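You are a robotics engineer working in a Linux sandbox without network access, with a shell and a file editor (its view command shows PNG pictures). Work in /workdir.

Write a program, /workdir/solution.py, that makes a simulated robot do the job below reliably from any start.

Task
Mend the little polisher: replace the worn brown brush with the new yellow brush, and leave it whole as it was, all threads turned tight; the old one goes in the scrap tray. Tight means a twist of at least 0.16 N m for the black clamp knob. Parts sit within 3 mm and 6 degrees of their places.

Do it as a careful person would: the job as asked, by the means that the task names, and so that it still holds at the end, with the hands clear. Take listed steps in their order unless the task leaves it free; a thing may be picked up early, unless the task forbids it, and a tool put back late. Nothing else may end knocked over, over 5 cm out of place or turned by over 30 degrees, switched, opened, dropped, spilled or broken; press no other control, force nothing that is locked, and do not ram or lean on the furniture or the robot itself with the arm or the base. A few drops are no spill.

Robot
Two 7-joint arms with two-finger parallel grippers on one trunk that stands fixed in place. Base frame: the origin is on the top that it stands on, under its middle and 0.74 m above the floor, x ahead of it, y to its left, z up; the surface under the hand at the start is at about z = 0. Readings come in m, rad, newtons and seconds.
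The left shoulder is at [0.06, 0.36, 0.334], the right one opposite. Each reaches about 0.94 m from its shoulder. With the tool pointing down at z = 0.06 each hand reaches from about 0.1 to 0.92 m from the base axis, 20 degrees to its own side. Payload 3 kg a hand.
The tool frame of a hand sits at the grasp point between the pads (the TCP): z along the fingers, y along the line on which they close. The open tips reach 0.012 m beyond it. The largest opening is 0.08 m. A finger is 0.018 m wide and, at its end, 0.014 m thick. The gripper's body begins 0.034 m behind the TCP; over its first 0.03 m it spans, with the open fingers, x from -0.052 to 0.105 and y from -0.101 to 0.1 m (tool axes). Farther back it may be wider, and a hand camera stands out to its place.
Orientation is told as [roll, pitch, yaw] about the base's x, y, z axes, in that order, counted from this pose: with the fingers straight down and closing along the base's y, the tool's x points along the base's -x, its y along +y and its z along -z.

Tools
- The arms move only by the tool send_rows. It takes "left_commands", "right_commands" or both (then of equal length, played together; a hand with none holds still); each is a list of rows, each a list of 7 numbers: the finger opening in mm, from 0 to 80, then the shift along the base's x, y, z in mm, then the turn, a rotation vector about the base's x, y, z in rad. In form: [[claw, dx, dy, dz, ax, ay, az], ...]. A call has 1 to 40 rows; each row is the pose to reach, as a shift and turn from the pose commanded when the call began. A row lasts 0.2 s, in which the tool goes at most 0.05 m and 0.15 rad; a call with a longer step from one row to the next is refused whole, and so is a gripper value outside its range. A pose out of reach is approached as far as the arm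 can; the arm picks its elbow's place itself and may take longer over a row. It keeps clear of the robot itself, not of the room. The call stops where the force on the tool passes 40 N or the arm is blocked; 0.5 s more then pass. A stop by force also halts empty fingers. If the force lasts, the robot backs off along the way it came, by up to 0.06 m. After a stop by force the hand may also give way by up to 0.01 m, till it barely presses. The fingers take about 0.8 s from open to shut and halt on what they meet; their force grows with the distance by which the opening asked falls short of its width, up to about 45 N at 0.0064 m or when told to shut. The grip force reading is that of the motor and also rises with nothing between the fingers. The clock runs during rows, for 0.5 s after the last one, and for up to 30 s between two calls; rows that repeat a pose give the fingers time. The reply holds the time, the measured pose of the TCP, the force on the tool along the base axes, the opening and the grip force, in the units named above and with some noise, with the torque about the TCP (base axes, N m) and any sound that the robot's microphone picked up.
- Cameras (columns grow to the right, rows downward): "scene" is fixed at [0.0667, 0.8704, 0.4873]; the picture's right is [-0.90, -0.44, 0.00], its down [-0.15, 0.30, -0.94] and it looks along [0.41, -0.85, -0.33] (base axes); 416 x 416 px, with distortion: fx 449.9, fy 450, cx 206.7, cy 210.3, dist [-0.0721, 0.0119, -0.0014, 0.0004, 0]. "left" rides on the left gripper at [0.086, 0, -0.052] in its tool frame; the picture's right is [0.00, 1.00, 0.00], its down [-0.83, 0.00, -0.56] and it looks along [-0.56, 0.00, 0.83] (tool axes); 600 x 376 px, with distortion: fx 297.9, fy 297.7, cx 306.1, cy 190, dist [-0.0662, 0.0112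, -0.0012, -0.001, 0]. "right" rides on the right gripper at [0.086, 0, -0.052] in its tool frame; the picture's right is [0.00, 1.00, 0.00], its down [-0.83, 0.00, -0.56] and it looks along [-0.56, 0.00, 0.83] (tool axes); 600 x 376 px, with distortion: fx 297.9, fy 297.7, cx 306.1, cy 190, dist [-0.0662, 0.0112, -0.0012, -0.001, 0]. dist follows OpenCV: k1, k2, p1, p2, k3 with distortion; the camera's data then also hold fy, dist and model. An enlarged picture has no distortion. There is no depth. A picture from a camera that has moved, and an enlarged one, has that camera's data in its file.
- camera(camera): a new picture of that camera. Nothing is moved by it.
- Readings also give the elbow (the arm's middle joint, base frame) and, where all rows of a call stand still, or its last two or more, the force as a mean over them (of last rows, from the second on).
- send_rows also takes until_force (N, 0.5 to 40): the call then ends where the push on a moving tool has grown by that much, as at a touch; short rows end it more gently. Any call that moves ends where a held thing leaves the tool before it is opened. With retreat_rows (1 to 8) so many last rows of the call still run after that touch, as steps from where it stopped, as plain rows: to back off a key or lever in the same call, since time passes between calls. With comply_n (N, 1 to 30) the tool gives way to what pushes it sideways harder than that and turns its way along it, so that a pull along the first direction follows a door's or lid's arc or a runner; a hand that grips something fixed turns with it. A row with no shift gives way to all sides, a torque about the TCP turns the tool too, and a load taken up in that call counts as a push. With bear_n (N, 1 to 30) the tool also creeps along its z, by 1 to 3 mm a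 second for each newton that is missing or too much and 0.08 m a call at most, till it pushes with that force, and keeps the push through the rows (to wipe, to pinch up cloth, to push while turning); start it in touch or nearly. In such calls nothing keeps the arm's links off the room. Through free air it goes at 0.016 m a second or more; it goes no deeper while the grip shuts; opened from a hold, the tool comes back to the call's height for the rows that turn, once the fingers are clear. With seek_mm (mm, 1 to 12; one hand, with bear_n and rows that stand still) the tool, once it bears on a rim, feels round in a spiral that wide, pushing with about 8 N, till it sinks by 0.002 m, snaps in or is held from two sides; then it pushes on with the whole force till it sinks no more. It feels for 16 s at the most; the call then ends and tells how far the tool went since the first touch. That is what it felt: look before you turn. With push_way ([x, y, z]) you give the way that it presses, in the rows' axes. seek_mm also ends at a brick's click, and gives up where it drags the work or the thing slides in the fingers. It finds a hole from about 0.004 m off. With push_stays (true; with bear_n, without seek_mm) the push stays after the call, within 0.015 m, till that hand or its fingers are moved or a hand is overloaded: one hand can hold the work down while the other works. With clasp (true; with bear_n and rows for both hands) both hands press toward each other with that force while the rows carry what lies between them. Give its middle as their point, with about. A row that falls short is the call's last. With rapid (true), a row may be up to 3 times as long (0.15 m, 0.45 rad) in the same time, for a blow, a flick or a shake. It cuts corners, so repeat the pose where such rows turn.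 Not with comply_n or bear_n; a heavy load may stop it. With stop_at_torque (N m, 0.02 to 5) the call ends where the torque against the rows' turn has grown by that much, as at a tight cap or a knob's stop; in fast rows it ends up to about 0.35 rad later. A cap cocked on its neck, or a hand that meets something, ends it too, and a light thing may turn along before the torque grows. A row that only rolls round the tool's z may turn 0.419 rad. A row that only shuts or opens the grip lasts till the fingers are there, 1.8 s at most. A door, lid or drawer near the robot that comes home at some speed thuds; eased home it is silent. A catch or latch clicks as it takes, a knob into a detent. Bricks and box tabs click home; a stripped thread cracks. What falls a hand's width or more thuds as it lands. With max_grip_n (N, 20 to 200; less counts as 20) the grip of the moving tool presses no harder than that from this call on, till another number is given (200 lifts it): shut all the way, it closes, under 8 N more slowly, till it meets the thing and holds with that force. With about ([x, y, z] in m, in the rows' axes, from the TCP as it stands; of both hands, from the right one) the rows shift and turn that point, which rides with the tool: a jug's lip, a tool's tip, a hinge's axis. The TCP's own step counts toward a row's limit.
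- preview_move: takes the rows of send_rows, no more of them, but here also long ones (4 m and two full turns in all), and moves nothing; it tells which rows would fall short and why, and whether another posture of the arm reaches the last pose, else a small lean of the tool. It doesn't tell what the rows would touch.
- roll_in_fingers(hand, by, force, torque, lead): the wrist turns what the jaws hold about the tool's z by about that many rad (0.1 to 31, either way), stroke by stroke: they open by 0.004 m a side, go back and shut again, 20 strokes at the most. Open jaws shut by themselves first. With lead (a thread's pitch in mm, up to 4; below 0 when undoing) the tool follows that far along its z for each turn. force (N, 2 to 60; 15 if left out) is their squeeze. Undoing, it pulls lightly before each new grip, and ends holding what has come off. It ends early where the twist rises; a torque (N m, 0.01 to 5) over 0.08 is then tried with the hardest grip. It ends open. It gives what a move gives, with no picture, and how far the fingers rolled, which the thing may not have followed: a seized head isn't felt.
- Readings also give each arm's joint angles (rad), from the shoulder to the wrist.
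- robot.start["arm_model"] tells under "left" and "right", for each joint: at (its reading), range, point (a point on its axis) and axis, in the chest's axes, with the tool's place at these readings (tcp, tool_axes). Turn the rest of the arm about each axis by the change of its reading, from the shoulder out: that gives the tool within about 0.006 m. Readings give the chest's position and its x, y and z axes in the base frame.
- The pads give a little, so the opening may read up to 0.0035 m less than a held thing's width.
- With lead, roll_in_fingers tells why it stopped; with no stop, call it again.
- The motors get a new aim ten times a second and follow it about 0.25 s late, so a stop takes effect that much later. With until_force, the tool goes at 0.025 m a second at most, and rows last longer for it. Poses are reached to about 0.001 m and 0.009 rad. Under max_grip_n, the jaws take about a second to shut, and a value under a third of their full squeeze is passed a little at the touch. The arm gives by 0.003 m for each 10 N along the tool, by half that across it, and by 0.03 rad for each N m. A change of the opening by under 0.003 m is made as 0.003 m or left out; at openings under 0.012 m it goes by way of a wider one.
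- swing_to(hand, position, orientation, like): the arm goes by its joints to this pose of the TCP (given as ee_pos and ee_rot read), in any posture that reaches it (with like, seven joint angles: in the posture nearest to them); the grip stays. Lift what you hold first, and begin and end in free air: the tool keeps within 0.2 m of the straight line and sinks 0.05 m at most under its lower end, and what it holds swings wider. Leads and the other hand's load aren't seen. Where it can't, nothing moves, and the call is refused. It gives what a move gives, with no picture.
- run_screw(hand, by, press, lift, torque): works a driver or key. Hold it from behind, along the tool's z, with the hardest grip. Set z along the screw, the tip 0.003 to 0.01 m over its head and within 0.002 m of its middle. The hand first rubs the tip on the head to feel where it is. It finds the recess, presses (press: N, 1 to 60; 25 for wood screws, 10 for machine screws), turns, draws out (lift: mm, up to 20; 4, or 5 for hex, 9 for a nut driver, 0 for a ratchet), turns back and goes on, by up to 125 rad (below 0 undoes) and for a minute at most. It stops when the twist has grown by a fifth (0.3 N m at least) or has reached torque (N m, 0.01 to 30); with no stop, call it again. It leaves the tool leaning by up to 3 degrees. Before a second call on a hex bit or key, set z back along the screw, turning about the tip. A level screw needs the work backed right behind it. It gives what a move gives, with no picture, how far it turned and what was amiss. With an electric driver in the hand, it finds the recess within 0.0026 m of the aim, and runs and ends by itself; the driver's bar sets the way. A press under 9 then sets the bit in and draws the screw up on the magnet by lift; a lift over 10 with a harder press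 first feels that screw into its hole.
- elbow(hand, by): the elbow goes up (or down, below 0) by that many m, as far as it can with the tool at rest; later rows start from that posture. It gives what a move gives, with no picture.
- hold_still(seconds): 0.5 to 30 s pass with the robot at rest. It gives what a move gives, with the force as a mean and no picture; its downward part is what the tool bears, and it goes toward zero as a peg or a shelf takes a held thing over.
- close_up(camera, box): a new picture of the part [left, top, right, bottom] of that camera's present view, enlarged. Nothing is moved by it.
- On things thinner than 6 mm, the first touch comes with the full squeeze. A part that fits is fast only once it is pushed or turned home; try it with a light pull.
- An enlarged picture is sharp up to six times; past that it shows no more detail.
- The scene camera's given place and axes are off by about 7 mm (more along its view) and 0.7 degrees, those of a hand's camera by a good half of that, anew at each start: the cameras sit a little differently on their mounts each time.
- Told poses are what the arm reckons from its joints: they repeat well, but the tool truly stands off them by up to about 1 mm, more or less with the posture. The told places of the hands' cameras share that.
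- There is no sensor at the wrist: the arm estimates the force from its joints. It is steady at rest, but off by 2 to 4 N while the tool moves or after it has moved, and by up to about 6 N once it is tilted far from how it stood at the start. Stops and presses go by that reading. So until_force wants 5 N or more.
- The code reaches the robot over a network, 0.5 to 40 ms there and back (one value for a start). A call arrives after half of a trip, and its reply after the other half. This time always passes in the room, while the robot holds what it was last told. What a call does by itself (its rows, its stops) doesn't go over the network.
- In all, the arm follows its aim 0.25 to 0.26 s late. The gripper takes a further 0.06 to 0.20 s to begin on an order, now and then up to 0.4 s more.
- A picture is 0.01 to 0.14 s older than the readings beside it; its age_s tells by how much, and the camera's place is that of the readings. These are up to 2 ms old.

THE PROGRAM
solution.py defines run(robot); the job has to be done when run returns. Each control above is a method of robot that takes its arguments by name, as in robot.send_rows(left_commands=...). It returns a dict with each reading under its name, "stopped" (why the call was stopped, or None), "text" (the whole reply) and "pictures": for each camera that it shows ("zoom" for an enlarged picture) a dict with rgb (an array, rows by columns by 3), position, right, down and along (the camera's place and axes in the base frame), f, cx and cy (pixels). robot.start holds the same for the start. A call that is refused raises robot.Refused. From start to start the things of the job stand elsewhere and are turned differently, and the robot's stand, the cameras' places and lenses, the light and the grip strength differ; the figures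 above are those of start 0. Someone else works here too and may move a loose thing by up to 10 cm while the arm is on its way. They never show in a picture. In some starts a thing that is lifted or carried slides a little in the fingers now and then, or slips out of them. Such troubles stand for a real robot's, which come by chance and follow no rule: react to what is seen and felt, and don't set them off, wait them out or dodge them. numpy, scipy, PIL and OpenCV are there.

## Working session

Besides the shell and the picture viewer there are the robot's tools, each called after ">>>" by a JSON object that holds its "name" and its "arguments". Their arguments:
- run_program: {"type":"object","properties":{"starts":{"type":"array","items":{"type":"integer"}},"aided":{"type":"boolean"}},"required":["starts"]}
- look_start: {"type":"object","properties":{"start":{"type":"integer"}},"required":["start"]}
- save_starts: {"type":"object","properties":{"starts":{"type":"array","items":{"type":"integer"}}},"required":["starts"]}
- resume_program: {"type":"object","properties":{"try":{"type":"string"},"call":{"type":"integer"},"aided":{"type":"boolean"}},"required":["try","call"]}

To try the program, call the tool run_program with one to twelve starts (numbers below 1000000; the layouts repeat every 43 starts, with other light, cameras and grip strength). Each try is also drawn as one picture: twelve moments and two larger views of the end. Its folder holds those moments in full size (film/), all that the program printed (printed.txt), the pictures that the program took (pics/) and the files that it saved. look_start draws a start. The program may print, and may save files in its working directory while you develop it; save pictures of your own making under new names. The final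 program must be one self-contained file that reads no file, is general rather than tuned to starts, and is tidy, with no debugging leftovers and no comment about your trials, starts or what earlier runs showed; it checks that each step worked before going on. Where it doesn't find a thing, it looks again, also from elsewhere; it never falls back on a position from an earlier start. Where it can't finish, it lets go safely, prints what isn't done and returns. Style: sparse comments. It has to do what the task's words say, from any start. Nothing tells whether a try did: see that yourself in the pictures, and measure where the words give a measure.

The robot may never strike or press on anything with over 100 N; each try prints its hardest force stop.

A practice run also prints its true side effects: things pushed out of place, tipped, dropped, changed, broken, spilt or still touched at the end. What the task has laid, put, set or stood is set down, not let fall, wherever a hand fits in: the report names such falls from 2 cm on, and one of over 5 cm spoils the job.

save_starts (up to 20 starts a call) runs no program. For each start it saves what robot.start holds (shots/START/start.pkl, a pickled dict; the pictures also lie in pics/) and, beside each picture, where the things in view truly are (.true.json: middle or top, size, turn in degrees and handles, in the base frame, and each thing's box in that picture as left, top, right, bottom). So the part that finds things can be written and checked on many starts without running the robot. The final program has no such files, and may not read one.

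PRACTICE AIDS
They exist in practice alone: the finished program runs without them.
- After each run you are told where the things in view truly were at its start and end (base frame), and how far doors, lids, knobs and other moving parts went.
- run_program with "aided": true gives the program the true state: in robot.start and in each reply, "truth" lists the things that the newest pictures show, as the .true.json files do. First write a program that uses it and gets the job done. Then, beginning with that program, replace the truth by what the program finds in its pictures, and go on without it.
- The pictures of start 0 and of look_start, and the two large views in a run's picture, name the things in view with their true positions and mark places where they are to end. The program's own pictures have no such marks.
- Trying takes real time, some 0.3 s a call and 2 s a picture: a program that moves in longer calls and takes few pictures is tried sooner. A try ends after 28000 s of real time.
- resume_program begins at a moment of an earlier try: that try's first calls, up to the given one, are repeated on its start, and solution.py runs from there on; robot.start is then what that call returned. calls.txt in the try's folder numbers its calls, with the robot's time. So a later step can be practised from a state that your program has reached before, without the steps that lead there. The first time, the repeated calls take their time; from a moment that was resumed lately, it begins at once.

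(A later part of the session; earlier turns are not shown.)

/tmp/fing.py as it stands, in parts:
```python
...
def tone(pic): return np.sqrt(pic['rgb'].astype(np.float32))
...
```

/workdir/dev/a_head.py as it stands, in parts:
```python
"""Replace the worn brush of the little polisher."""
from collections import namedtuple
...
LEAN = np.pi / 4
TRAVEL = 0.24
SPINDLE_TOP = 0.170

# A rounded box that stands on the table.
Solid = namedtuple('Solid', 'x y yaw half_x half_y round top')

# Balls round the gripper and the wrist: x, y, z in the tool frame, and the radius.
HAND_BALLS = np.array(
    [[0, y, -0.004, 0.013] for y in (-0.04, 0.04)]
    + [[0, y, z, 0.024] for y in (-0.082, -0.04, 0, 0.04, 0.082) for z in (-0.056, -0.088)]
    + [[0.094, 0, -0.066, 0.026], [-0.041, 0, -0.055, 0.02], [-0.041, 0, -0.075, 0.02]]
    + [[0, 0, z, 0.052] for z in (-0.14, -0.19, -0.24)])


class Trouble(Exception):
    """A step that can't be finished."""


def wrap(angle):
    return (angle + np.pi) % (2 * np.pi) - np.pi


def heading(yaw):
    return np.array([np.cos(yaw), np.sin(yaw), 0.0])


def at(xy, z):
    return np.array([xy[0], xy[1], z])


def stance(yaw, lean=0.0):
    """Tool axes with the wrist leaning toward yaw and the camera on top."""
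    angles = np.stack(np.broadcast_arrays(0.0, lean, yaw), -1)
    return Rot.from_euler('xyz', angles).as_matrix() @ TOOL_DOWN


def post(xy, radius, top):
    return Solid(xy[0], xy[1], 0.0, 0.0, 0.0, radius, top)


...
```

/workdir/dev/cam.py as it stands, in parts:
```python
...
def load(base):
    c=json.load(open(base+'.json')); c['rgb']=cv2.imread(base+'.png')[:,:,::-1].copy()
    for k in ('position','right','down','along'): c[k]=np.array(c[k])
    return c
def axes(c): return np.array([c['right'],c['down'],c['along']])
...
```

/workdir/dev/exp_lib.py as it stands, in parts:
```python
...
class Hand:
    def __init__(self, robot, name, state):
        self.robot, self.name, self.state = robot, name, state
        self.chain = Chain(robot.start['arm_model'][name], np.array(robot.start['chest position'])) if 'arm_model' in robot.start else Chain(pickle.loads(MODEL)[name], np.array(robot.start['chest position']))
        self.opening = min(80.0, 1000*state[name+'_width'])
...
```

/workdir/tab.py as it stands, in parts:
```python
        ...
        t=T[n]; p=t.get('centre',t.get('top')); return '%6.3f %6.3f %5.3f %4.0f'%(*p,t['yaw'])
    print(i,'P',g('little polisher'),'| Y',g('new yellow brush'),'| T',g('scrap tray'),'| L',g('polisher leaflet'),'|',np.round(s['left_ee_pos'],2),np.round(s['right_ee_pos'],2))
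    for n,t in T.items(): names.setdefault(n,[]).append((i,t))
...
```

View /tmp/m.png

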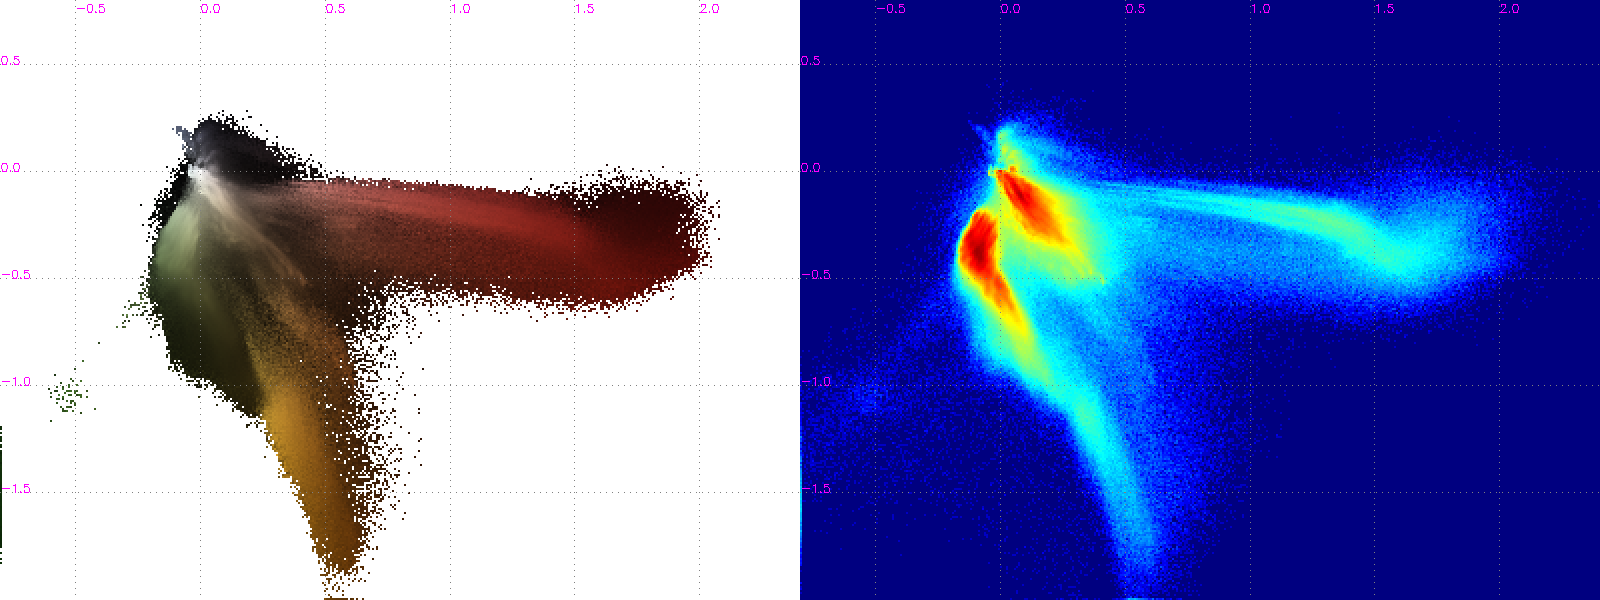

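```bash
cd /workdir; python3 - <<'E'
s=open('dev/a_head.py').read()
s=s.replace('''SPINDLE_TOP = 0.170
''','''SPINDLE_TOP = 0.170
COLLAR_TOP = 0.046
BASE_TOP = 0.040
TRAY_FLOOR = 0.004
BORE = 0.0063

TABLE, RED, NOT_RED, GOLD, BLUE, PLAIN, DARK, LIGHT = range(8)

# grip: height of the TCP over the foot; width: what the fingers then read;
# rims: circles (radius, height); faces: rings of one colour (radius, height, colour).
Part = namedtuple('Part', 'name height radius grip width rims faces')
HUB = ((BORE, 0.029), (0.015, 0.029), (0.016, 0.028))
ROUND_BRUSH = ((0.058, 0.005, TABLE),)
WORN = Part('worn brown brush', 0.029, 0.047, 0.0338, 0.030, HUB + ((0.021, 0.019),),
            ((0.011, 0.029, PLAIN), (0.019, 0.019, PLAIN), (0.028, 0.017, PLAIN)))
YELLOW = Part('new yellow brush', 0.029, 0.047, 0.0338, 0.030, HUB + ((0.021, 0.019),),
              ((0.028, 0.017, GOLD), (0.039, 0.017, GOLD)) + ROUND_BRUSH)
BLACK = Part('black shine brush', 0.029, 0.047, 0.0338, 0.030, HUB + ((0.021, 0.019),),
             ((0.012, 0.029, LIGHT), (0.027, 0.017, DARK), (0.039, 0.017, DARK)) + ROUND_BRUSH)
CREAM = Part('cream buffing wheel', 0.029, 0.047, 0.0338, 0.030, HUB + ((0.0197, 0.019), (0.0467, 0.018)),
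             ((0.012, 0.029, BLUE), (0.024, 0.018, PLAIN), (0.042, 0.018, PLAIN)) + ROUND_BRUSH)
SPACER = Part('brass spacer', 0.012, 0.015, 0.017, 0.029, ((0.0071, 0.012), (0.0149, 0.0115)),
              ((0.010, 0.012, GOLD), (0.012, 0.012, GOLD), (0.022, 0.005, TABLE)))
FLANGE = Part('steel flange', 0.013, 0.026, 0.0188, 0.025, ((0.0065, 0.013), (0.013, 0.013), (0.026, 0.0028)),
              ((0.012, 0.008, PLAIN), (0.022, 0.003, PLAIN), (0.032, 0.001, TABLE)))
KNOB = Part('black clamp knob', 0.020, 0.020, 0.014, 0.0375, ((0.0182, 0.018), (0.0182, 0.007)),
            ((0.006, 0.013, PLAIN), (0.014, 0.013, PLAIN), (0.026, 0.013, TABLE)))
COLLAR = Part('collar', 0.0, 0.020, 0.0, 0.0, ((0.0178, 0.0), (0.0198, -0.003)), ())
LOBE = 0.0013
''')
s=s.replace('''def post(''','''def circle(radius, z, count):
    angles = np.linspace(0, 2 * np.pi, count, endpoint=False)
    return np.c_[radius * np.cos(angles), radius * np.sin(angles), np.full(count, z)]


def lattice(*axes):
    return np.stack(np.meshgrid(*axes, indexing='ij'), -1).reshape(-1, len(axes))


def span(half, step):
    return step * np.arange(-int(half / step), int(half / step) + 1)


def post(''')
open('dev/a_head.py','w').write(s)
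E
cat > dev/c_see.py <<'E'
def colours(rgb):
    """One bit for each class of colour that a pixel belongs to."""
    r, g, b = np.moveaxis(cv2.GaussianBlur(rgb, (0, 0), 1.0) + 4, -1, 0)
    warm, cool = np.log(r / g), np.log(b / g)
    table = (warm < -0.42 * cool - 0.09) & (warm < 0.25) & (cool < -0.12)
    gold = (cool < -0.85) & (warm >= 0.25) & (warm < 0.85)
    red = (cool > -0.85) & (warm > 0.75)
    blue = cool > 0.4
    plain = ~(table | gold | red | blue)
    dark = plain & (r < 60)
    classes = {TABLE: table, RED: red, NOT_RED: ~red, GOLD: gold, BLUE: blue, PLAIN: plain, DARK: dark,
               LIGHT: ~dark & ~table}
    return sum(mask.astype(np.uint8) << bit for bit, mask in classes.items())


class View:
    """A picture of a hand's camera, placed by the hand's own pose and the camera's mount."""

    def __init__(self, picture, pos, rot, mount):
        self.picture = picture
        self.place(pos, rot, mount)
        rgb = picture['rgb'].astype(np.float32)
        self.colours = colours(rgb)
        self.tone = np.sqrt(rgb + 4)
        self.clear = np.ones(rgb.shape[:2], np.uint8)

    def place(self, pos, rot, mount):
        self.pos, self.rot = pos, rot
        self.eye = pos + rot @ mount[:3]
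        self.axes = rot @ Rot.from_rotvec(mount[3:]).as_matrix()

    def pixels(self, points):
        lens = self.picture
        x, y, z = np.moveaxis((points - self.eye) @ self.axes, -1, 0)
        z = np.maximum(z, 1e-3)
        x, y = np.clip(x / z, -1.5, 1.5), np.clip(y / z, -1.5, 1.5)
        k1, k2, p1, p2, k3 = lens.get('dist', np.zeros(5))
        s = x * x + y * y
        gain = 1 + s * (k1 + s * (k2 + s * k3))
        u = x * gain + 2 * p1 * x * y + p2 * (s + 2 * x * x)
        v = y * gain + 2 * p2 * x * y + p1 * (s + 2 * y * y)
        return np.stack([lens['cx'] + lens['f'] * u, lens['cy'] + lens.get('fy', lens['f']) * v], -1)

    def hide(self, corners):
        """Leave out what lies behind a convex body, given in the tool frame."""
        hull = cv2.convexHull(self.pixels(self.pos + corners @ self.rot.T).round().astype(np.int32))
        cv2.fillConvexPoly(self.clear, hull, 0)
        self.colours *= self.clear

    def read(self, image, pixels, smooth=True):
        grid = pixels.astype(np.float32).reshape(len(pixels), -1, 2)
        mode = cv2.INTER_LINEAR if smooth else cv2.INTER_NEAREST
        parts = [cv2.remap(image, grid[i:i + 30000], None, mode) for i in range(0, len(grid), 30000)]
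        return np.concatenate(parts).reshape(pixels.shape[:-1] + image.shape[2:])

    def shows(self, pixels):
        inner = np.pad(self.clear[3:-3, 3:-3], 3)
        return self.read(inner, pixels, smooth=False) > 0

    def across(self, points, tangents):
        pixels = self.pixels(points)
        along = self.pixels(points + 1e-4 * tangents) - pixels
        return pixels, along[..., ::-1] * [1, -1] / (np.linalg.norm(along, axis=-1, keepdims=True) + 1e-9)

    def marks(self, points, tangents, reach):
        """The strongest edge across each point: its pixel, its normal, and whether there is one."""
        pixels, normals = self.across(points, tangents)
        steps = span(reach + 2, 0.25)
        profile = self.read(self.tone, pixels[:, None] + steps[:, None] * normals[:, None])
        slope = 4 * np.linalg.norm(ndimage.gaussian_filter1d(profile, 2.5, 1, order=1, mode='nearest'), axis=2)
        rows, peak = np.arange(len(pixels)), slope[:, 8:-8].argmax(1) + 8
        before, top, after = (slope[rows, peak + k] for k in (-1, 0, 1))
        shift = steps[peak] + 0.125 * (before - after) / np.minimum(before - 2 * top + after, -1e-6)
        sharp = (top > 0.25) & (top >= before) & (top >= after) & self.shows(pixels)
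        return pixels + np.where(sharp, shift, 0)[:, None] * normals, normals, sharp


def pattern(*groups):
    """Points with the colour expected at each, from groups of (points, colour)."""
    return (np.concatenate([points for points, _ in groups]),
            np.concatenate([np.full(len(points), 1 << colour, np.uint8) for points, colour in groups]))


def frame(half_x, half_y, z):
    shares = np.linspace(-0.85, 0.85, 5)
    return np.r_[lattice(half_x * shares, [-half_y, half_y], [z]), lattice([-half_x, half_x], half_y * shares, [z])]


def board(rises, sides):
    """Points on the leaflet's sloping face, from the middle of its front edge."""
    return lattice(rises, sides, [0.0]) + lattice([0.0] * len(rises), [0.0] * len(sides), [0.0]) + np.repeat(
        np.outer(rises, [-0.5, 0, 0.866]), len(sides), 0)


BASE_LOOKS = pattern((frame(0.078, 0.058, BASE_TOP), RED), (frame(0.068, 0.048, BASE_TOP), RED),
                     (frame(0.094, 0.074, 0.025), NOT_RED), (frame(0.104, 0.084, 0.025), TABLE))
TRAY_LOOKS = pattern((frame(0.069, 0.059, 0.016), PLAIN), (frame(0.05, 0.04, 0.01), PLAIN),
                     (frame(0.083, 0.073, 0.012), TABLE), (frame(0.093, 0.083, 0.012), TABLE))
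LEAFLET_LOOKS = pattern((board([0.008, 0.02], np.linspace(-0.2, 0.2, 9)), PLAIN),
                        (board([0.02, 0.04, 0.06], [-0.2, 0.2]), PLAIN),
                        (lattice([-0.008, -0.02], np.linspace(-0.2, 0.2, 9), [0.0]), TABLE),
                        (board([0.005, 0.02, 0.035], [-0.222, 0.222]), TABLE))


def looks(part):
    return pattern(*((circle(radius, z, 16), colour) for radius, z, colour in part.faces))


def votes(views, pattern, spots, z):
    """For each spot (x, y, yaw): the share of the pattern that is seen, and the share that matches."""
    points, bits = pattern
    cos, sin = np.cos(spots[:, 2:]), np.sin(spots[:, 2:])
    world = np.stack(np.broadcast_arrays(spots[:, :1] + cos * points[:, 0] - sin * points[:, 1],
                                         spots[:, 1:2] + sin * points[:, 0] + cos * points[:, 1],
                                         z + points[:, 2]), -1)
    found = [view.read(view.colours, view.pixels(world), smooth=False) for view in views]
    return sum((f > 0).mean(1) for f in found), sum((f & bits > 0).mean(1) for f in found)


def search(views, pattern, places, step, yaws=(0.0,), z=0.0, least=0.8):
    """The spot (x, y, yaw) among the places, a step apart, where the pattern fits; None if it fits nowhere."""
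    spots = np.concatenate([np.c_[places, np.full(len(places), yaw)] for yaw in yaws])
    turn = abs(yaws[1] - yaws[0]) if len(yaws) > 1 else 0.0
    for _ in range(3):
        seen, right = np.concatenate([votes(views, pattern, chunk, z)
                                      for chunk in np.array_split(spots, len(spots) // 5000 + 1)], 1)
        score = (right - 0.5 * seen) / np.sqrt(seen + 0.3)
        leader = spots[score.argmax()]
        near = (score > score.max() - 0.01) & (np.abs(spots - leader) <= [2 * step, 2 * step, 2 * turn]).all(1)
        best = spots[near].mean(0)
        share, amount = right[score.argmax()] / max(seen[score.argmax()], 1e-6), seen[score.argmax()]
        spots = best + lattice(span(1.1 * step, step / 3), span(1.1 * step, step / 3),
                               turn * np.linspace(-1, 1, 7) if turn else [0.0])
        step, turn = step / 3, turn / 3
    return best if share >= least and amount >= 0.4 else None


def snap(edges, start, spread):
    """Adjust parameters till the edges that they give lie on the pictures' edges.

    Returns the parameters and, for each set of edges, the share of it that was met.
    """
    free = spread > 0

    def full(values):
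        params = start.copy()
        params[free] += values * spread[free]
        return params

    def misses(values):
        return [((view.pixels(points) - marks) * normals).sum(1)[sharp & open_]
                for (view, points, _, _), (marks, normals, sharp, open_) in zip(edges(full(values)), found)]

    values = np.zeros(free.sum())
    for reach in (2.5, 1.5, 1.0):
        found = [(*view.marks(points, tangents, reach), open_ & view.shows(view.pixels(points)))
                 for view, points, tangents, open_ in edges(full(values))]
        values = optimize.least_squares(lambda v: np.concatenate(misses(v) + [0.4 * v]), values,
                                        loss='cauchy', f_scale=0.3 * reach, max_nfev=20).x
    shares = [(np.abs(miss) < 0.6).sum() / max(marks[3].sum(), 30) for miss, marks in zip(misses(values), found)]
    return full(values), shares


def outline(part, held=False):
    """Points and tangents of a part's rims, from where the TCP grips it."""
    rims = part.rims + (((BORE, 0.0),) if held else ())
    points = np.concatenate([circle(radius, z - part.grip, 48) for radius, z in rims])
    angles = np.arctan2(points[:, 1], points[:, 0])
    outward, round_ = np.c_[np.cos(angles), np.sin(angles), 0 * angles], np.c_[-np.sin(angles), np.cos(angles), 0 * angles]
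    lobe = LOBE if part is KNOB else 0.0
    return (points + lobe * np.cos(6 * angles)[:, None] * outward,
            round_ - 6 * lobe / part.radius * np.sin(6 * angles)[:, None] * outward)


def in_sight(part, points, eye):
    """Which rim points the part's own higher faces leave open to the eye."""
    inner = np.hypot(points[:, 0], points[:, 1]) < BORE + 1e-5
    open_ = np.ones(len(points), bool)
    for radius, z in part.rims:
        rise = z - part.grip - points[:, 2]
        ray = points + (eye - points) * (rise / (eye[2] - points[:, 2]))[:, None]
        out = np.hypot(ray[:, 0], ray[:, 1])
        open_ &= (rise < 0.002) | np.where(inner, out < BORE, out > radius + 0.0005)
    return open_


def rims(view, part, centre, axes, held=False):
    points, tangents = outline(part, held)
    return view, centre + points @ axes.T, tangents @ axes.T, in_sight(part, points, (view.eye - centre) @ axes)


def fit(view, part, centre, spread, axes=np.eye(3), held=False):
    """Shift and turn, within spread and in these axes, that lay a part's rims on the picture, and the share met."""
    spread = np.array(spread, float)
    trials = lattice(*(span(half, step) for half, step in zip(spread, (7e-4, 7e-4, 15e-4, 0.1, 0.1, 0.15))))
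    points, tangents = outline(part, held)
    open_ = in_sight(part, points, (view.eye - centre) @ axes)
    turns = (axes @ Rot.from_rotvec(trials[:, 3:]).as_matrix()).transpose(0, 2, 1)
    pixels, normals = view.across(centre + (trials[:, :3] @ axes.T)[:, None] + points[open_] @ turns,
                                  tangents[open_] @ turns)
    contrast = view.read(view.tone, pixels + 0.8 * normals) - view.read(view.tone, pixels - 0.8 * normals)
    score = np.tanh(np.linalg.norm(contrast, axis=2) / 2) * view.shows(pixels)

    def edges(p):
        return [rims(view, part, centre + axes @ p[:3], axes @ Rot.from_rotvec(p[3:]).as_matrix(), held)]

    params, (share,) = snap(edges, trials[score.mean(1).argmax()], spread)
    return params, share


def pad_edges(view):
    """Where the black pads of the open fingers meet the white."""
    shares = np.linspace(0, 1, 16)[:, None]
    points = np.r_[[0.00974, 0.0489, -0.004] + shares * [0, 0, 0.011], [0.005, 0.0471, -0.00674] - shares * [0.012, 0, 0]]
    points = np.r_[points, points * [1, -1, 1]]
    tangents = np.tile(np.repeat([[0, 0, 1.0], [1.0, 0, 0]], 16, 0), (2, 1))
    return view, view.pos + points @ view.rot.T, tangents @ view.rot.T, np.ones(64, bool)


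def mount_by_pads(view, mount):
    """The camera's place on the hand, from the open fingers in its picture."""
    _, points, _, _ = pad_edges(view)
    outward = 0.0008 * np.repeat([1, -1], 32)[:, None] * view.rot[:, 1]
    shifts = lattice(span(0.013, 0.001), span(0.013, 0.001), span(0.021, 0.0015)) @ view.axes.T
    moved = points[::2] - shifts[:, None]
    light = np.log(view.tone.mean(2))
    step = view.read(light, view.pixels(moved + outward[::2])) - view.read(light, view.pixels(moved - outward[::2]))
    score = np.tanh(2 * step).reshape(-1, 4, 8).mean(2)
    shift = shifts[(score.min(1) + score.mean(1)).argmax()] @ view.rot

    def edges(p):
        view.place(view.pos, view.rot, p)
        return [pad_edges(view)]

    mount, (share,) = snap(edges, mount + np.r_[shift, 0, 0, 0], np.repeat([0.005, 0.004], 3))
    return mount, share


def mount_by_part(views, mount, part, centre):
    """The camera's mount from views of the open fingers and of one part at several heights."""
    def edges(p):
        for view in views:
            view.place(view.pos, view.rot, p[:6])
        return [rims(view, part, at(p[6:], centre[2]), np.eye(3)) for view in views] + [pad_edges(v) for v in views]

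    # A turn about the pads brings the views' first estimates together.
    seen = []
    for view in views:
        view.place(view.pos, view.rot, mount)
        seen.append(view.pixels(centre + fit(view, part, centre, (0.009, 0.009, 0, 0, 0, 0))[0][:3]))
    pads = views[0].pixels(pad_edges(views[0])[1])

    def misses(p):
        edges(p)
        apart = [view.pixels(at(p[6:], centre[2])) - pixel for view, pixel in zip(views, seen)]
        return np.r_[np.ravel(apart), 0.2 * np.ravel(views[0].pixels(pad_edges(views[0])[1]) - pads)]

    params = optimize.least_squares(misses, np.r_[mount, centre[:2]], x_scale=0.001).x
    params, shares = snap(edges, params, np.repeat([0.005, 0.015, 0.01], [3, 3, 2]))
    edges(params)
    return params[:6], min(shares[:len(views)])


E
python3 - <<'E'
s=open('/workdir/dev/c_see.py').read()
a=s.index('    return lattice(rises, sides, [0.0]) +'); b=s.index('BASE_LOOKS')
s=s[:a]+'    return lattice(rises, sides) @ np.array([[0.5, 0, 0.866], [0, 1, 0]])\n\n\n'+s[b:]
open('/workdir/dev/c_see.py','w').write(s)
E
cat > dev/off.py <<'E'
import pickle,sys,time,json,glob
for f in ('a_head','b_kin','c_see'): exec(open(f'/workdir/dev/{f}.py').read())
np.set_printoptions(precision=2,suppress=True,linewidth=200)
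NOM=np.r_[0.086,0,-0.052,Rot.from_matrix(np.array([[0,1,0],[-0.827,0,-0.562],[-0.562,0,0.827]]).T).as_rotvec()]
def dm(m): return np.r_[(m[:3]-NOM[:3])@Rot.from_rotvec(NOM[3:]).as_matrix()*1000, np.degrees((Rot.from_rotvec(m[3:]).inv()*Rot.from_rotvec(NOM[3:])).as_rotvec())]
def fingers(view,w):
    for sd in (-1,1):
        view.hide(lattice([-0.011,0.011],sd*(w/2+np.array([0,0.016])),[-0.008,0.012]))
        view.hide(np.r_[lattice([-0.011,0.011],sd*(w/2+np.array([0.006,0.018])),[-0.006]),lattice([-0.013,0.013],sd*(w/2+np.array([0.012,0.04])),[-0.035])])
E
cat > /tmp/t1.py <<'E'
exec(open('dev/off.py').read())
x,keys=pickle.load(open('/tmp/joint.pkl','rb'))
ims=[]
for s in (0,3,4,6,10,25,33,37,38,42):
    log=pickle.load(open(f'runs/012_start{s}/log.pkl','rb'))
    T={t['name']:t for l in log for t in l['truth']}
    P=np.array(T['little polisher']['centre'])
    views=[]; out=[]
    for h in ('left','right'):
        L=[l for l in log if l['hand']==h]
        t0=time.time(); v=View(L[1]['pic'],L[1]['pos'],L[1]['rot'],NOM); m,sh=mount_by_pads(v,NOM)
        for l in L[1:2]:
            v=View(l['pic'],l['pos'],l['rot'],m); fingers(v,0.08); views.append(v)
        C=[l for l in L if l['tag']=='cal']
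        if len(C)==5:
            vs=[View(l['pic'],l['pos'],l['rot'],m) for l in (C[0],C[2])]
            m2,sh2=mount_by_part(vs,m,CREAM._replace(rims=CREAM.rims[-1:]),at(P,0.116+CREAM.grip))
            i=keys.index((s,h)); p=x[8+8*i:14+8*i]
            print(s,h[0],'pads %.2f'%sh,'part %.2f'%sh2,'err',dm(m2)-np.r_[p[:3]*1000,np.degrees(p[3:])],'%.1fs'%(time.time()-t0))
    t0=time.time()
    places=lattice(np.arange(0,0.6,0.015),np.arange(-0.65,0.65,0.015))
    r=dict(P=search(views,BASE_LOOKS,places,0.015,np.arange(0,np.pi,np.pi/10),least=0),T=search(views,TRAY_LOOKS,places,0.015,np.arange(0,np.pi,np.pi/8),least=0),Y=search(views,looks(YELLOW),places,0.015,least=0),L=search(views,LEAFLET_LOOKS,places[places[:,0]>0.25],0.015,span(0.65,0.1),least=0))
    o=''
    for k,n,pat in (('P','little polisher',BASE_LOOKS),('T','scrap tray',TRAY_LOOKS),('Y','new yellow brush',looks(YELLOW)),('L','polisher leaflet',LEAFLET_LOOKS)):
        t=T[n]; c=np.array(t.get('centre',t.get('top')))[:2]; yw=np.radians(t['yaw'])
        if k=='L': yw+=np.pi/2; c=c-0.0965*heading(yw)[:2]
        se,ri=votes(views,pat,r[k][None],0)
        o+=' %s %s %3.0f %.2f'%(k,np.round((r[k][:2]-c)*1000),np.degrees(wrap(2*(r[k][2]-yw))/2) if k!='Y' else 0,ri[0]/se[0])
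    print('   ',o,'%.1fs'%(time.time()-t0))
    if s in (4,37):
        for v in views:
            pal=np.zeros(v.colours.shape+(3,),np.uint8)
            for b,c in ((PLAIN,(200,200,200)),(TABLE,(0,160,0)),(RED,(0,0,255)),(GOLD,(0,220,255)),(BLUE,(255,0,0)),(DARK,(70,70,70))): pal[(v.colours>>b)&1>0]=c
            ims.append(np.hstack([np.where(v.clear[...,None]>0,v.picture['rgb'][:,:,::-1],v.picture['rgb'][:,:,::-1]//2+[90,0,90]).astype(np.uint8),pal]))
cv2.imwrite('/tmp/m.png',np.vstack(ims))
E
python3 /tmp/t1.py
```

```text
0 l pads 0.97 part 0.62 err [-0.04  0.1  -0.03 -0.05  0.01  0.08] 0.7s
0 r pads 0.97 part 0.44 err [-0.29  0.79 -0.29 -0.46 -0.1   0.12] 0.8s
     P [ 2. -3.]   0 0.79 T [-1. -0.]  -2 0.98 Y [-5. -5.]   0 0.94 L [-2. -7.]   1 1.00 1.1s
3 r pads 0.97 part 0.65 err [ 0.29  0.18 -0.11 -0.12  0.08 -0.19] 0.6s
     P [6. 1.]   1 0.76 T [-1.  2.]   1 1.00 Y [-4. -2.]   0 1.00 L [-2.  1.]  -0 1.00 1.0s
4 l pads 0.98 part 0.98 err [-0.32  0.21 -0.1  -0.11 -0.13  0.07] 0.5s
4 r pads 0.95 part 0.60 err [-0.31  0.45 -0.2  -0.28 -0.14  0.05] 0.6s
     P [ 4. -3.]  -1 0.79 T [-5.  1.]  -1 0.95 Y [-4. -3.]   0 0.98 L [-3. -3.]   0 0.99 0.9s
6 l pads 0.98 part 0.71 err [ 0.33  0.3  -0.09 -0.17  0.15 -0.05] 0.4s
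6 r pads 0.95 part 0.67 err [-0.22 -0.07  0.02  0.05 -0.08  0.11] 0.4s
     P [3. 0.]   0 0.77 T [-3.  2.]   0 1.00 Y [-4. -6.]   0 0.98 L [-2.  5.]  -0 1.00 0.8s
10 l pads 1.00 part 0.65 err [-0.15  0.34 -0.13 -0.2  -0.04  0.12] 0.4s
10 r pads 0.97 part 0.60 err [-0.25  0.29 -0.13 -0.16 -0.09  0.08] 0.4s
     P [-0.  3.]  -1 0.86 T [-6.  0.]   1 1.00 Y [-1.  4.]   0 1.00 L [-5.  6.]   1 1.00 0.9s
25 l pads 1.00 part 0.56 err [ 0.52  0.22 -0.14 -0.16  0.22 -0.17] 0.5s
25 r pads 0.97 part 1.00 err [-0.08  0.21 -0.1  -0.15 -0.03  0.01] 0.4s
     P [-1.  2.]   0 0.88 T [-3. -0.]  -0 1.00 Y [-0.  0.]   0 1.00 L [-0. -2.]   0 1.00 1.0s
33 l pads 0.98 part 0.58 err [ 0.34  0.23 -0.12 -0.11  0.17  0.01] 0.4s
     P [-5. -1.]  -0 0.85 T [-6. -4.]   1 0.92 Y [-4. -4.]   0 1.00 L [-4. -2.]  -0 1.00 0.8s
37 l pads 0.98 part 0.69 err [-0.11  0.1  -0.07 -0.07 -0.05  0.03] 0.4s
37 r pads 0.94 part 0.65 err [-0.1   0.14 -0.07 -0.1  -0.06 -0.04] 0.3s
     P [2. 0.]   1 0.80 T [ 2. -1.]   0 1.00 Y [-1.  3.]   0 1.00 L [-2. -6.]  -1 1.00 0.8s
38 l pads 0.98 part 0.90 err [-0.24  0.19 -0.07 -0.11 -0.06  0.15] 0.5s
38 r pads 0.98 part 0.60 err [-0.14 -0.04  0.03  0.01 -0.07 -0.03] 0.6s
     P [0. 2.]   0 0.82 T [-3.  2.]   0 1.00 Y [0. 2.]   0 0.99 L [-4. -5.]  -1 1.00 1.1s
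42 l pads 0.98 part 1.00 err [ 0.04  0.24 -0.11 -0.12  0.02  0.01] 0.5s
42 r pads 0.97 part 0.50 err [-0.    0.17 -0.07 -0.11 -0.01 -0.02] 0.6s
     P [ 2. -2.]   2 0.78 T [-5.  1.]   1 1.00 Y [-6. -2.]   0 1.00 L [-4. -6.]  -0 1.00 1.1s
```

View /tmp/m.png

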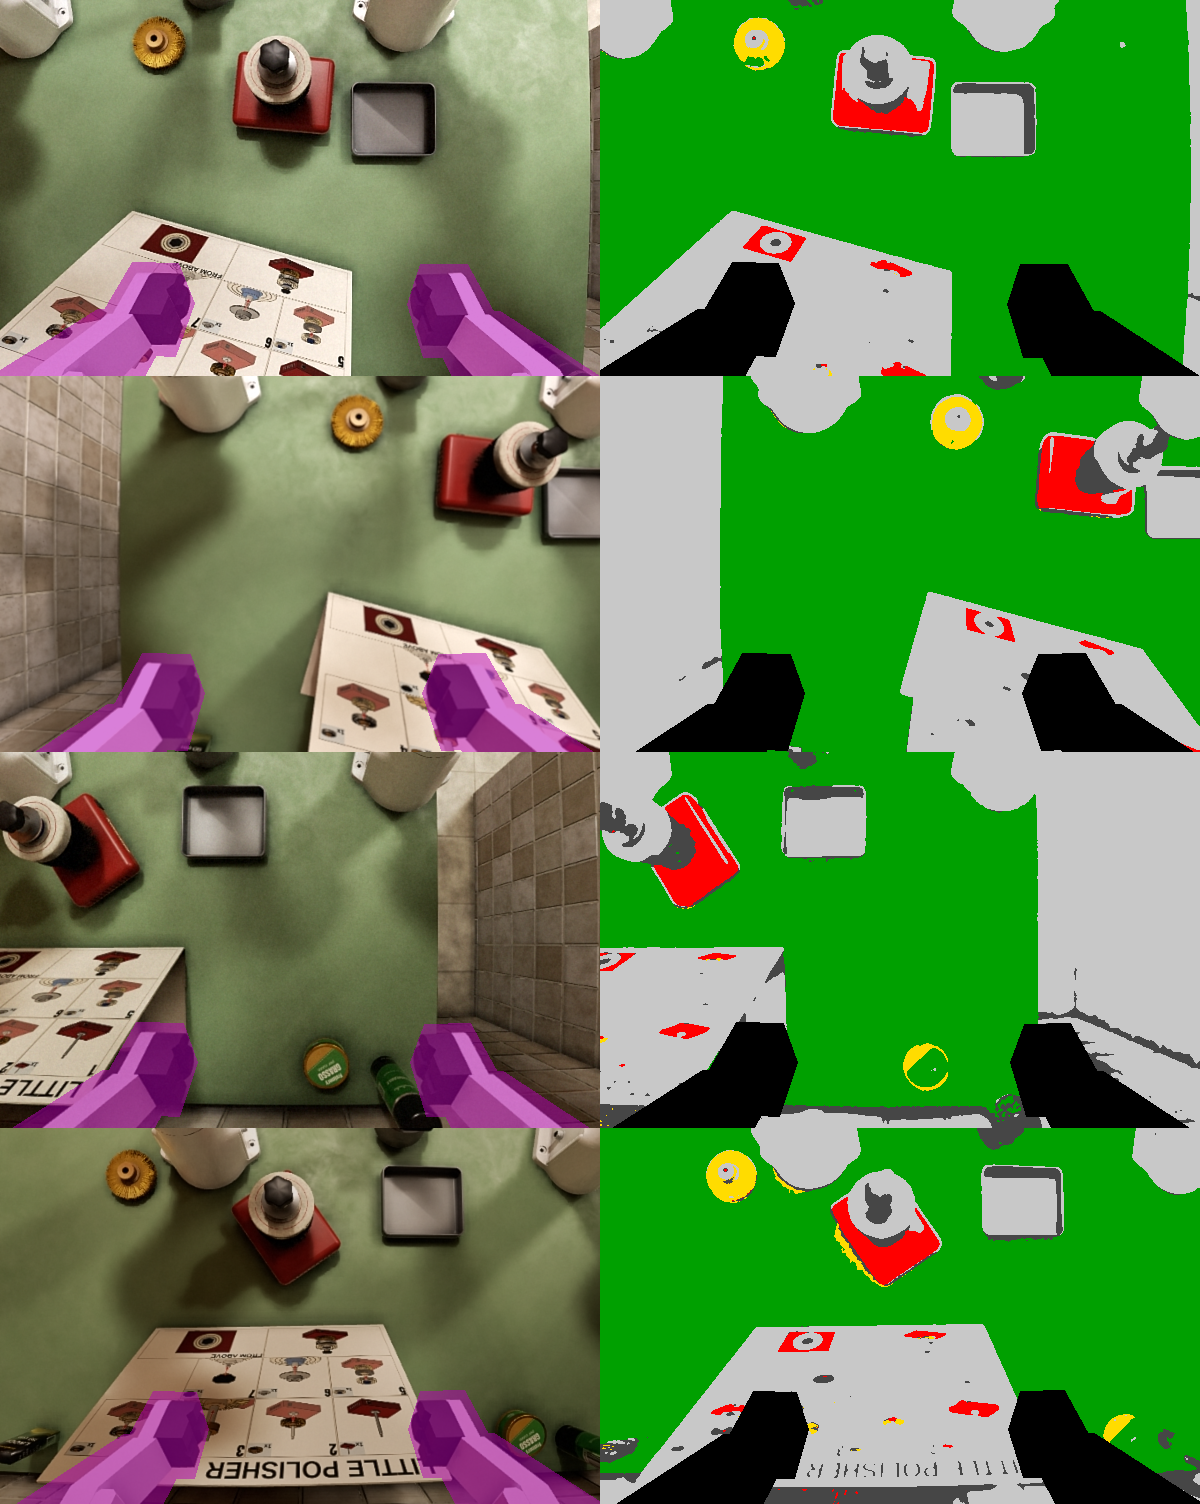

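```bash
cd /workdir; python3 - <<'E'
s=open('dev/c_see.py').read()
s=s.replace('''    table = (warm < -0.42 * cool - 0.09) & (warm < 0.25) & (cool < -0.12)
    gold = (cool < -0.85) & (warm >= 0.25) & (warm < 0.85)
''','''    warmest = np.interp(r, [40, 100], [0.36, 0.2])
    table = (warm < -0.42 * cool - 0.09) & (warm < warmest) & (cool < -0.12)
    gold = (cool < -0.85) & (warm >= warmest) & (warm < 0.85)
''')
a=s.index('    for _ in range(3):\n        seen, right'); b=s.index('def snap')
s=s[:a]+'''    for _ in range(3):
        seen, right = np.concatenate([votes(views, pattern, chunk, z)
                                      for chunk in np.array_split(spots, len(spots) // 5000 + 1)], 1)
        score = (right - 0.5 * seen) / np.sqrt(seen + 0.3)
        first = score.argmax()
        near = (np.abs(spots - spots[first]) <= [0.02, 0.02, 0.2]).all(1)
        best = np.average(spots, 0, near * np.exp((score - score[first]) / 0.01))
        step, turn = step / 2.5, turn / 2.5
        spots = best + lattice(step * np.arange(-4, 5), step * np.arange(-4, 5), np.unique(turn * np.arange(-2, 3)))
    return best if right[first] >= least * seen[first] and seen[first] >= 0.4 else None


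'''+s[b:]
open('dev/c_see.py','w').write(s)
E
cat > /tmp/t2.py <<'E'
exec(open('dev/off.py').read())
x,keys=pickle.load(open('/tmp/joint.pkl','rb'))
def mount(s,h):
    p=x[8+8*keys.index((s,h)):][:8]; R=Rot.from_rotvec(NOM[3:])
    return np.r_[NOM[:3]+R.apply(p[:3]),(R*Rot.from_rotvec(p[3:6]).inv()).as_rotvec()],p[6:8]
for s in (0,6,25,42):
    log=pickle.load(open(f'runs/012_start{s}/log.pkl','rb'))
    for h in ('left','right'):
        m,c=mount(s,h); C=[l for l in log if l['hand']==h and l['tag']=='cal']
        o=''
        for l in (C[0],C[2],C[3]):
            v=View(l['pic'],l['pos'],l['rot'],m); P=circle(0.0467,0,96); T=np.c_[-P[:,1],P[:,0],P[:,2]]/0.0467
            px,n=v.across(P+at(c,0.134),T); mk,n,sh=v.marks(P+at(c,0.134),T,2.5)
            out=v.pixels(P*(1+0.001/0.0467)+at(c,0.134))-px
            d=((mk-px)*n).sum(1)/(out*n).sum(1)
            o+=' %s'%np.percentile(46.7+d[sh],[10,30,50,70,90])
        print(s,h[0],o)
E
python3 /tmp/t2.py; python3 /tmp/t1.py | grep P
```

```text
0 l  [47.02 47.09 47.16 47.23 47.35] [46.48 46.72 46.95 47.09 47.23] [46.41 46.57 46.91 47.09 47.22]
0 r  [46.99 47.31 47.56 47.78 48.01] [47.05 47.11 47.17 47.23 47.33] [46.67 47.04 47.29 47.4  47.48]
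6 l  [46.9  47.02 47.12 47.22 47.36] [46.72 46.81 46.86 46.93 46.98] [46.41 46.59 46.78 47.02 47.13]
6 r  [46.93 47.03 47.13 47.26 47.37] [46.79 46.83 46.86 46.89 46.95] [46.17 46.47 46.78 47.05 47.21]
25 l  [46.9  47.1  47.2  47.29 47.44] [46.75 46.89 47.   47.1  47.19] [46.61 46.81 46.94 47.04 47.1 ]
25 r  [46.8  46.92 46.97 47.09 47.21] [46.6  46.71 46.84 46.98 47.07] [46.57 46.69 46.85 46.94 47.01]
42 l  [46.79 46.91 46.97 47.02 47.12] [46.55 46.71 46.82 46.91 47.02] [46.04 46.32 46.71 46.95 47.17]
42 r  [47.04 47.2  47.35 47.65 47.9 ] [46.86 46.98 47.08 47.36 47.47] [46.47 46.67 47.12 47.38 47.53]
     P [ 2. -3.]   0 0.79 T [-1. -1.]  -0 0.97 Y [-4. -5.]   0 0.95 L [-1. -4.]   1 1.00 1.0s
     P [4. 1.]   1 0.78 T [-1.  2.]   1 1.00 Y [-0. -2.]   0 1.00 L [-1.  3.]  -0 1.00 1.0s
     P [ 0. -2.]   1 0.77 T [-4.  1.]  -1 0.95 Y [-4. -3.]   0 0.99 L [-3. -1.]   0 0.99 0.9s
     P [ 3. -0.]   1 0.76 T [-2.  2.]   0 1.00 Y [-2. -7.]   0 1.00 L [-1.  3.]  -0 1.00 1.1s
     P [-1.  2.]   0 0.86 T [-3. -0.]   1 1.00 Y [0. 1.]   0 1.00 L [-3.  3.]   0 1.00 1.1s
     P [1. 1.]   1 0.85 T [-0.  0.]  -0 1.00 Y [3. 2.]   0 1.00 L [-1.  1.]  -1 0.97 1.1s
     P [-3. -2.]  -1 0.84 T [-5. -3.]   1 0.91 Y [-4. -4.]   0 1.00 L [-4. -1.]   0 1.00 1.0s
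     P [2. 1.]   1 0.81 T [ 1. -2.]   0 0.99 Y [2. 1.]   0 1.00 L [-1. -3.]   0 0.99 0.9s
     P [3. 3.]   2 0.82 T [-0.  2.]  -1 1.00 Y [1. 1.]   0 1.00 L [-1.  1.]  -0 0.99 0.8s
     P [ 2. -1.]   1 0.79 T [-3.  1.]   0 1.00 Y [-3. -2.]   0 0.99 L [-3. -2.]  -0 0.99 0.9s
```

```bash
cd /workdir; python3 - <<'E'
s=open('dev/c_see.py').read()
s=s.replace('''        rgb = picture['rgb'].astype(np.float32)
        self.colours = colours(rgb)
        self.tone = np.sqrt(rgb + 4)
        self.clear = np.ones(rgb.shape[:2], np.uint8)
''','''        self.rgb = picture['rgb'].astype(np.float32)
        self.colours = colours(self.rgb)
        self.tone = np.sqrt(self.rgb + 4)
        self.clear = np.ones(self.rgb.shape[:2], np.uint8)
''')
s=s.replace('''        profile = self.read(self.tone, pixels[:, None] + steps[:, None] * normals[:, None])
        slope = 4 * np.linalg.norm(ndimage.gaussian_filter1d(profile, 2.5, 1, order=1, mode='nearest'), axis=2)
''','''        profile = self.read(self.rgb, pixels[:, None] + steps[:, None] * normals[:, None])
        slope = np.linalg.norm(ndimage.gaussian_filter1d(profile, 2.5, 1, order=1, mode='nearest'), axis=2)
        slope *= 2 / np.sqrt(profile.mean((1, 2)) + 4)[:, None]
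''')
open('dev/c_see.py','w').write(s)
E
sed -i 's/(0.0467, 0.018)/(0.0469, 0.018)/' dev/a_head.py
python3 /tmp/t2.py | head -4; python3 /tmp/t1.py | grep pads | cut -c1-80 | head -20
cat >> dev/off.py <<'E'
def overlay(view,part,centre,axes=np.eye(3),held=False,half=70,zoom=3,text=''):
    _,P,T,op=rims(view,part,centre,axes,held); px=view.pixels(P); mk,n,sh=view.marks(P,T,1.0)
    c=view.pixels(centre).round().astype(int); 
    im=np.pad(view.picture['rgb'],((200,200),(200,200),(0,0)))[max(c[1]+200-half,0):,max(c[0]+200-half,0):][:2*half,:2*half]
    im=np.pad(im,((0,2*half-im.shape[0]),(0,2*half-im.shape[1]),(0,0)))
    im=cv2.resize((255*(im/255)**0.7).astype(np.uint8),None,fx=zoom,fy=zoom,interpolation=cv2.INTER_CUBIC)[:,:,::-1].copy()
    ok=sh&(np.abs(((px-mk)*n).sum(1))<0.6)
    for p,o,k in zip(px,op&view.shows(px),ok):
        if o: cv2.circle(im,tuple(((p-c+half+0.5)*zoom).astype(int)),1,(0,255,0) if k else (0,0,255),-1)
    for i,t in enumerate(text.split('\n')): cv2.putText(im,t,(2,14+15*i),0,0.45,(0,255,255),1)
    return im
def sheet(ims,cols,path='/tmp/m.png'):
    ims=list(ims)
    while len(ims)%cols: ims.append(ims[0]*0)
    cv2.imwrite(path,np.vstack([np.hstack(ims[i:i+cols]) for i in range(0,len(ims),cols)]))
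E
cat > /tmp/t3.py <<'E'
exec(open('/tmp/t2.py').read().split('for s in (0,6')[0])
sys.path.insert(0,'dev'); import cam
m,P=mount(0,'left')
def V(n,w=None):
    c=cam.load('runs/'+n); rot=Rot.from_matrix(np.array([c['right'],c['down'],c['along']]).T@Rot.from_rotvec(NOM[3:]).as_matrix().T).as_matrix()
    v=View(c,c['position']-np.array([-0.0019,-0.0005,0.0003])-rot@NOM[:3],rot,m)
    if w: fingers(v,w)
    return v
A='009_start0/pics/%03d_left'; B='010_start0/pics/%03d_left'
ims=[]
for n,part,xy,foot in ((A%28,KNOB,(.45,.4),0),(A%52,FLANGE,(.42,.55),0),(A%76,CREAM,(.22,.62),0),(A%100,BLACK,(.32,.52),0),(B%134,SPACER,(.28,.38),0),(B%166,WORN,(.26,.235),0.004),(A%36,FLANGE,P,.145),(A%60,CREAM,P,.116),(A%83,BLACK,P,.087),(A%107,SPACER,P,.075),(B%140,WORN,P,.046),(B%174,COLLAR,P,.046)):
    v=V(n,0.055); t0=time.time()
    if foot<0.01:
        s=search([v],looks(part),np.array(xy)+lattice(span(0.12,0.005),span(0.12,0.005)),0.005,z=foot,least=0); se,ri=votes([v],looks(part),s[None],foot); txt='%s %.2f'%(np.round((s[:2]-xy)*1000,1),ri[0]/se[0])
    else:
        s=search([v],BASE_LOOKS,np.array(xy)+lattice(span(0.12,0.015),span(0.12,0.015)),0.015,np.arange(0,np.pi,np.pi/10),least=0); se,ri=votes([v],BASE_LOOKS,s[None],0); txt='%s %.2f/%.2f'%(np.round((s[:2]-xy)*1000,1),ri[0]/se[0],se[0])
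    c=at(s,foot+part.grip); p,sh=fit(v,part,c,(.007,.007,0,0,0,0.53 if part is KNOB else 0))
    ims.append(overlay(v,part,c+p[:3],Rot.from_rotvec(p[3:]).as_matrix(),text=txt+'\n%s %.2f %.1fs'%(np.round((c+p[:3]-at(xy,0))[:2]*1000,1),sh,time.time()-t0)))
for n,part in ((A%45,FLANGE),(A%68,CREAM),(A%92,BLACK),(B%126,SPACER),(B%158,WORN)):
    v=V(n,part.width); t0=time.time(); ax=v.rot@stance(0,LEAN).T
    p,sh=fit(v,part,v.pos,(.006,.001,.007,0.05,0.3,0),ax,True)
    ims.append(overlay(v,part,v.pos+ax@p[:3],ax@Rot.from_rotvec(p[3:]).as_matrix(),True,text='%s\n%s %.2f %.1fs'%(np.round(p[:3]*1000,1),np.round(np.degrees(p[3:5]),1),sh,time.time()-t0)))
sheet(ims,4)
E
python3 /tmp/t3.py
```

```text
0 l  [46.79 46.87 46.98 47.08 47.24] [46.36 46.64 46.88 47.02 47.11] [46.32 46.5  46.79 46.99 47.12]
0 r  [46.88 47.09 47.26 47.4  47.56] [46.87 46.94 47.01 47.05 47.16] [46.58 46.81 47.01 47.18 47.31]
6 l  [46.8  46.89 46.96 47.01 47.09] [46.62 46.7  46.77 46.82 46.89] [46.31 46.5  46.66 46.93 47.04]
6 r  [46.75 46.91 46.99 47.08 47.2 ] [46.7  46.74 46.78 46.82 46.86] [46.13 46.37 46.65 46.98 47.14]
0 l pads 0.97 part 0.83 err [-0.34  0.01  0.15  0.03 -0.12  0.15] 0.6s
0 r pads 0.97 part 0.98 err [-0.02  0.33  0.18 -0.15  0.01  0.07] 0.4s
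3 r pads 0.97 part 0.98 err [ 0.54  0.28 -0.06 -0.18  0.18 -0.25] 0.3s
4 l pads 0.98 part 0.67 err [-0.29  0.37 -0.13 -0.21 -0.12  0.07] 0.4s
4 r pads 0.97 part 0.61 err [-0.03  0.47 -0.08 -0.28 -0.02 -0.01] 0.3s
6 l pads 0.98 part 1.00 err [ 0.09  0.16  0.06 -0.08  0.05 -0.01] 0.3s
6 r pads 0.95 part 1.00 err [0.01 0.   0.08 0.02 0.02 0.06] 0.3s
10 l pads 1.00 part 1.00 err [-0.3   0.24 -0.01 -0.13 -0.11  0.13] 0.3s
10 r pads 0.97 part 0.98 err [ 0.08  0.37 -0.08 -0.2   0.04 -0.01] 0.3s
25 l pads 1.00 part 1.00 err [ 0.32  0.21 -0.03 -0.13  0.13 -0.12] 0.3s
25 r pads 0.97 part 0.79 err [-0.17  0.17 -0.02 -0.12 -0.07  0.02] 0.4s
33 l pads 0.98 part 1.00 err [-0.27  0.33 -0.04 -0.17 -0.09  0.13] 0.3s
37 l pads 0.98 part 0.91 err [-0.12  0.18  0.02 -0.11 -0.05  0.04] 0.3s
37 r pads 0.95 part 0.96 err [ 0.2   0.41 -0.1  -0.24  0.06 -0.09] 0.3s
38 l pads 0.97 part 0.79 err [-0.23  0.09  0.05 -0.05 -0.05  0.15] 0.3s
38 r pads 0.98 part 0.90 err [ 0.4   0.18  0.04 -0.12  0.14 -0.15] 0.3s
42 l pads 0.98 part 0.78 err [ 0.15  0.1  -0.   -0.04  0.06 -0.02] 0.3s
42 r pads 0.97 part 1.00 err [ 0.22  0.43  0.03 -0.23  0.07 -0.07] 0.3s
```

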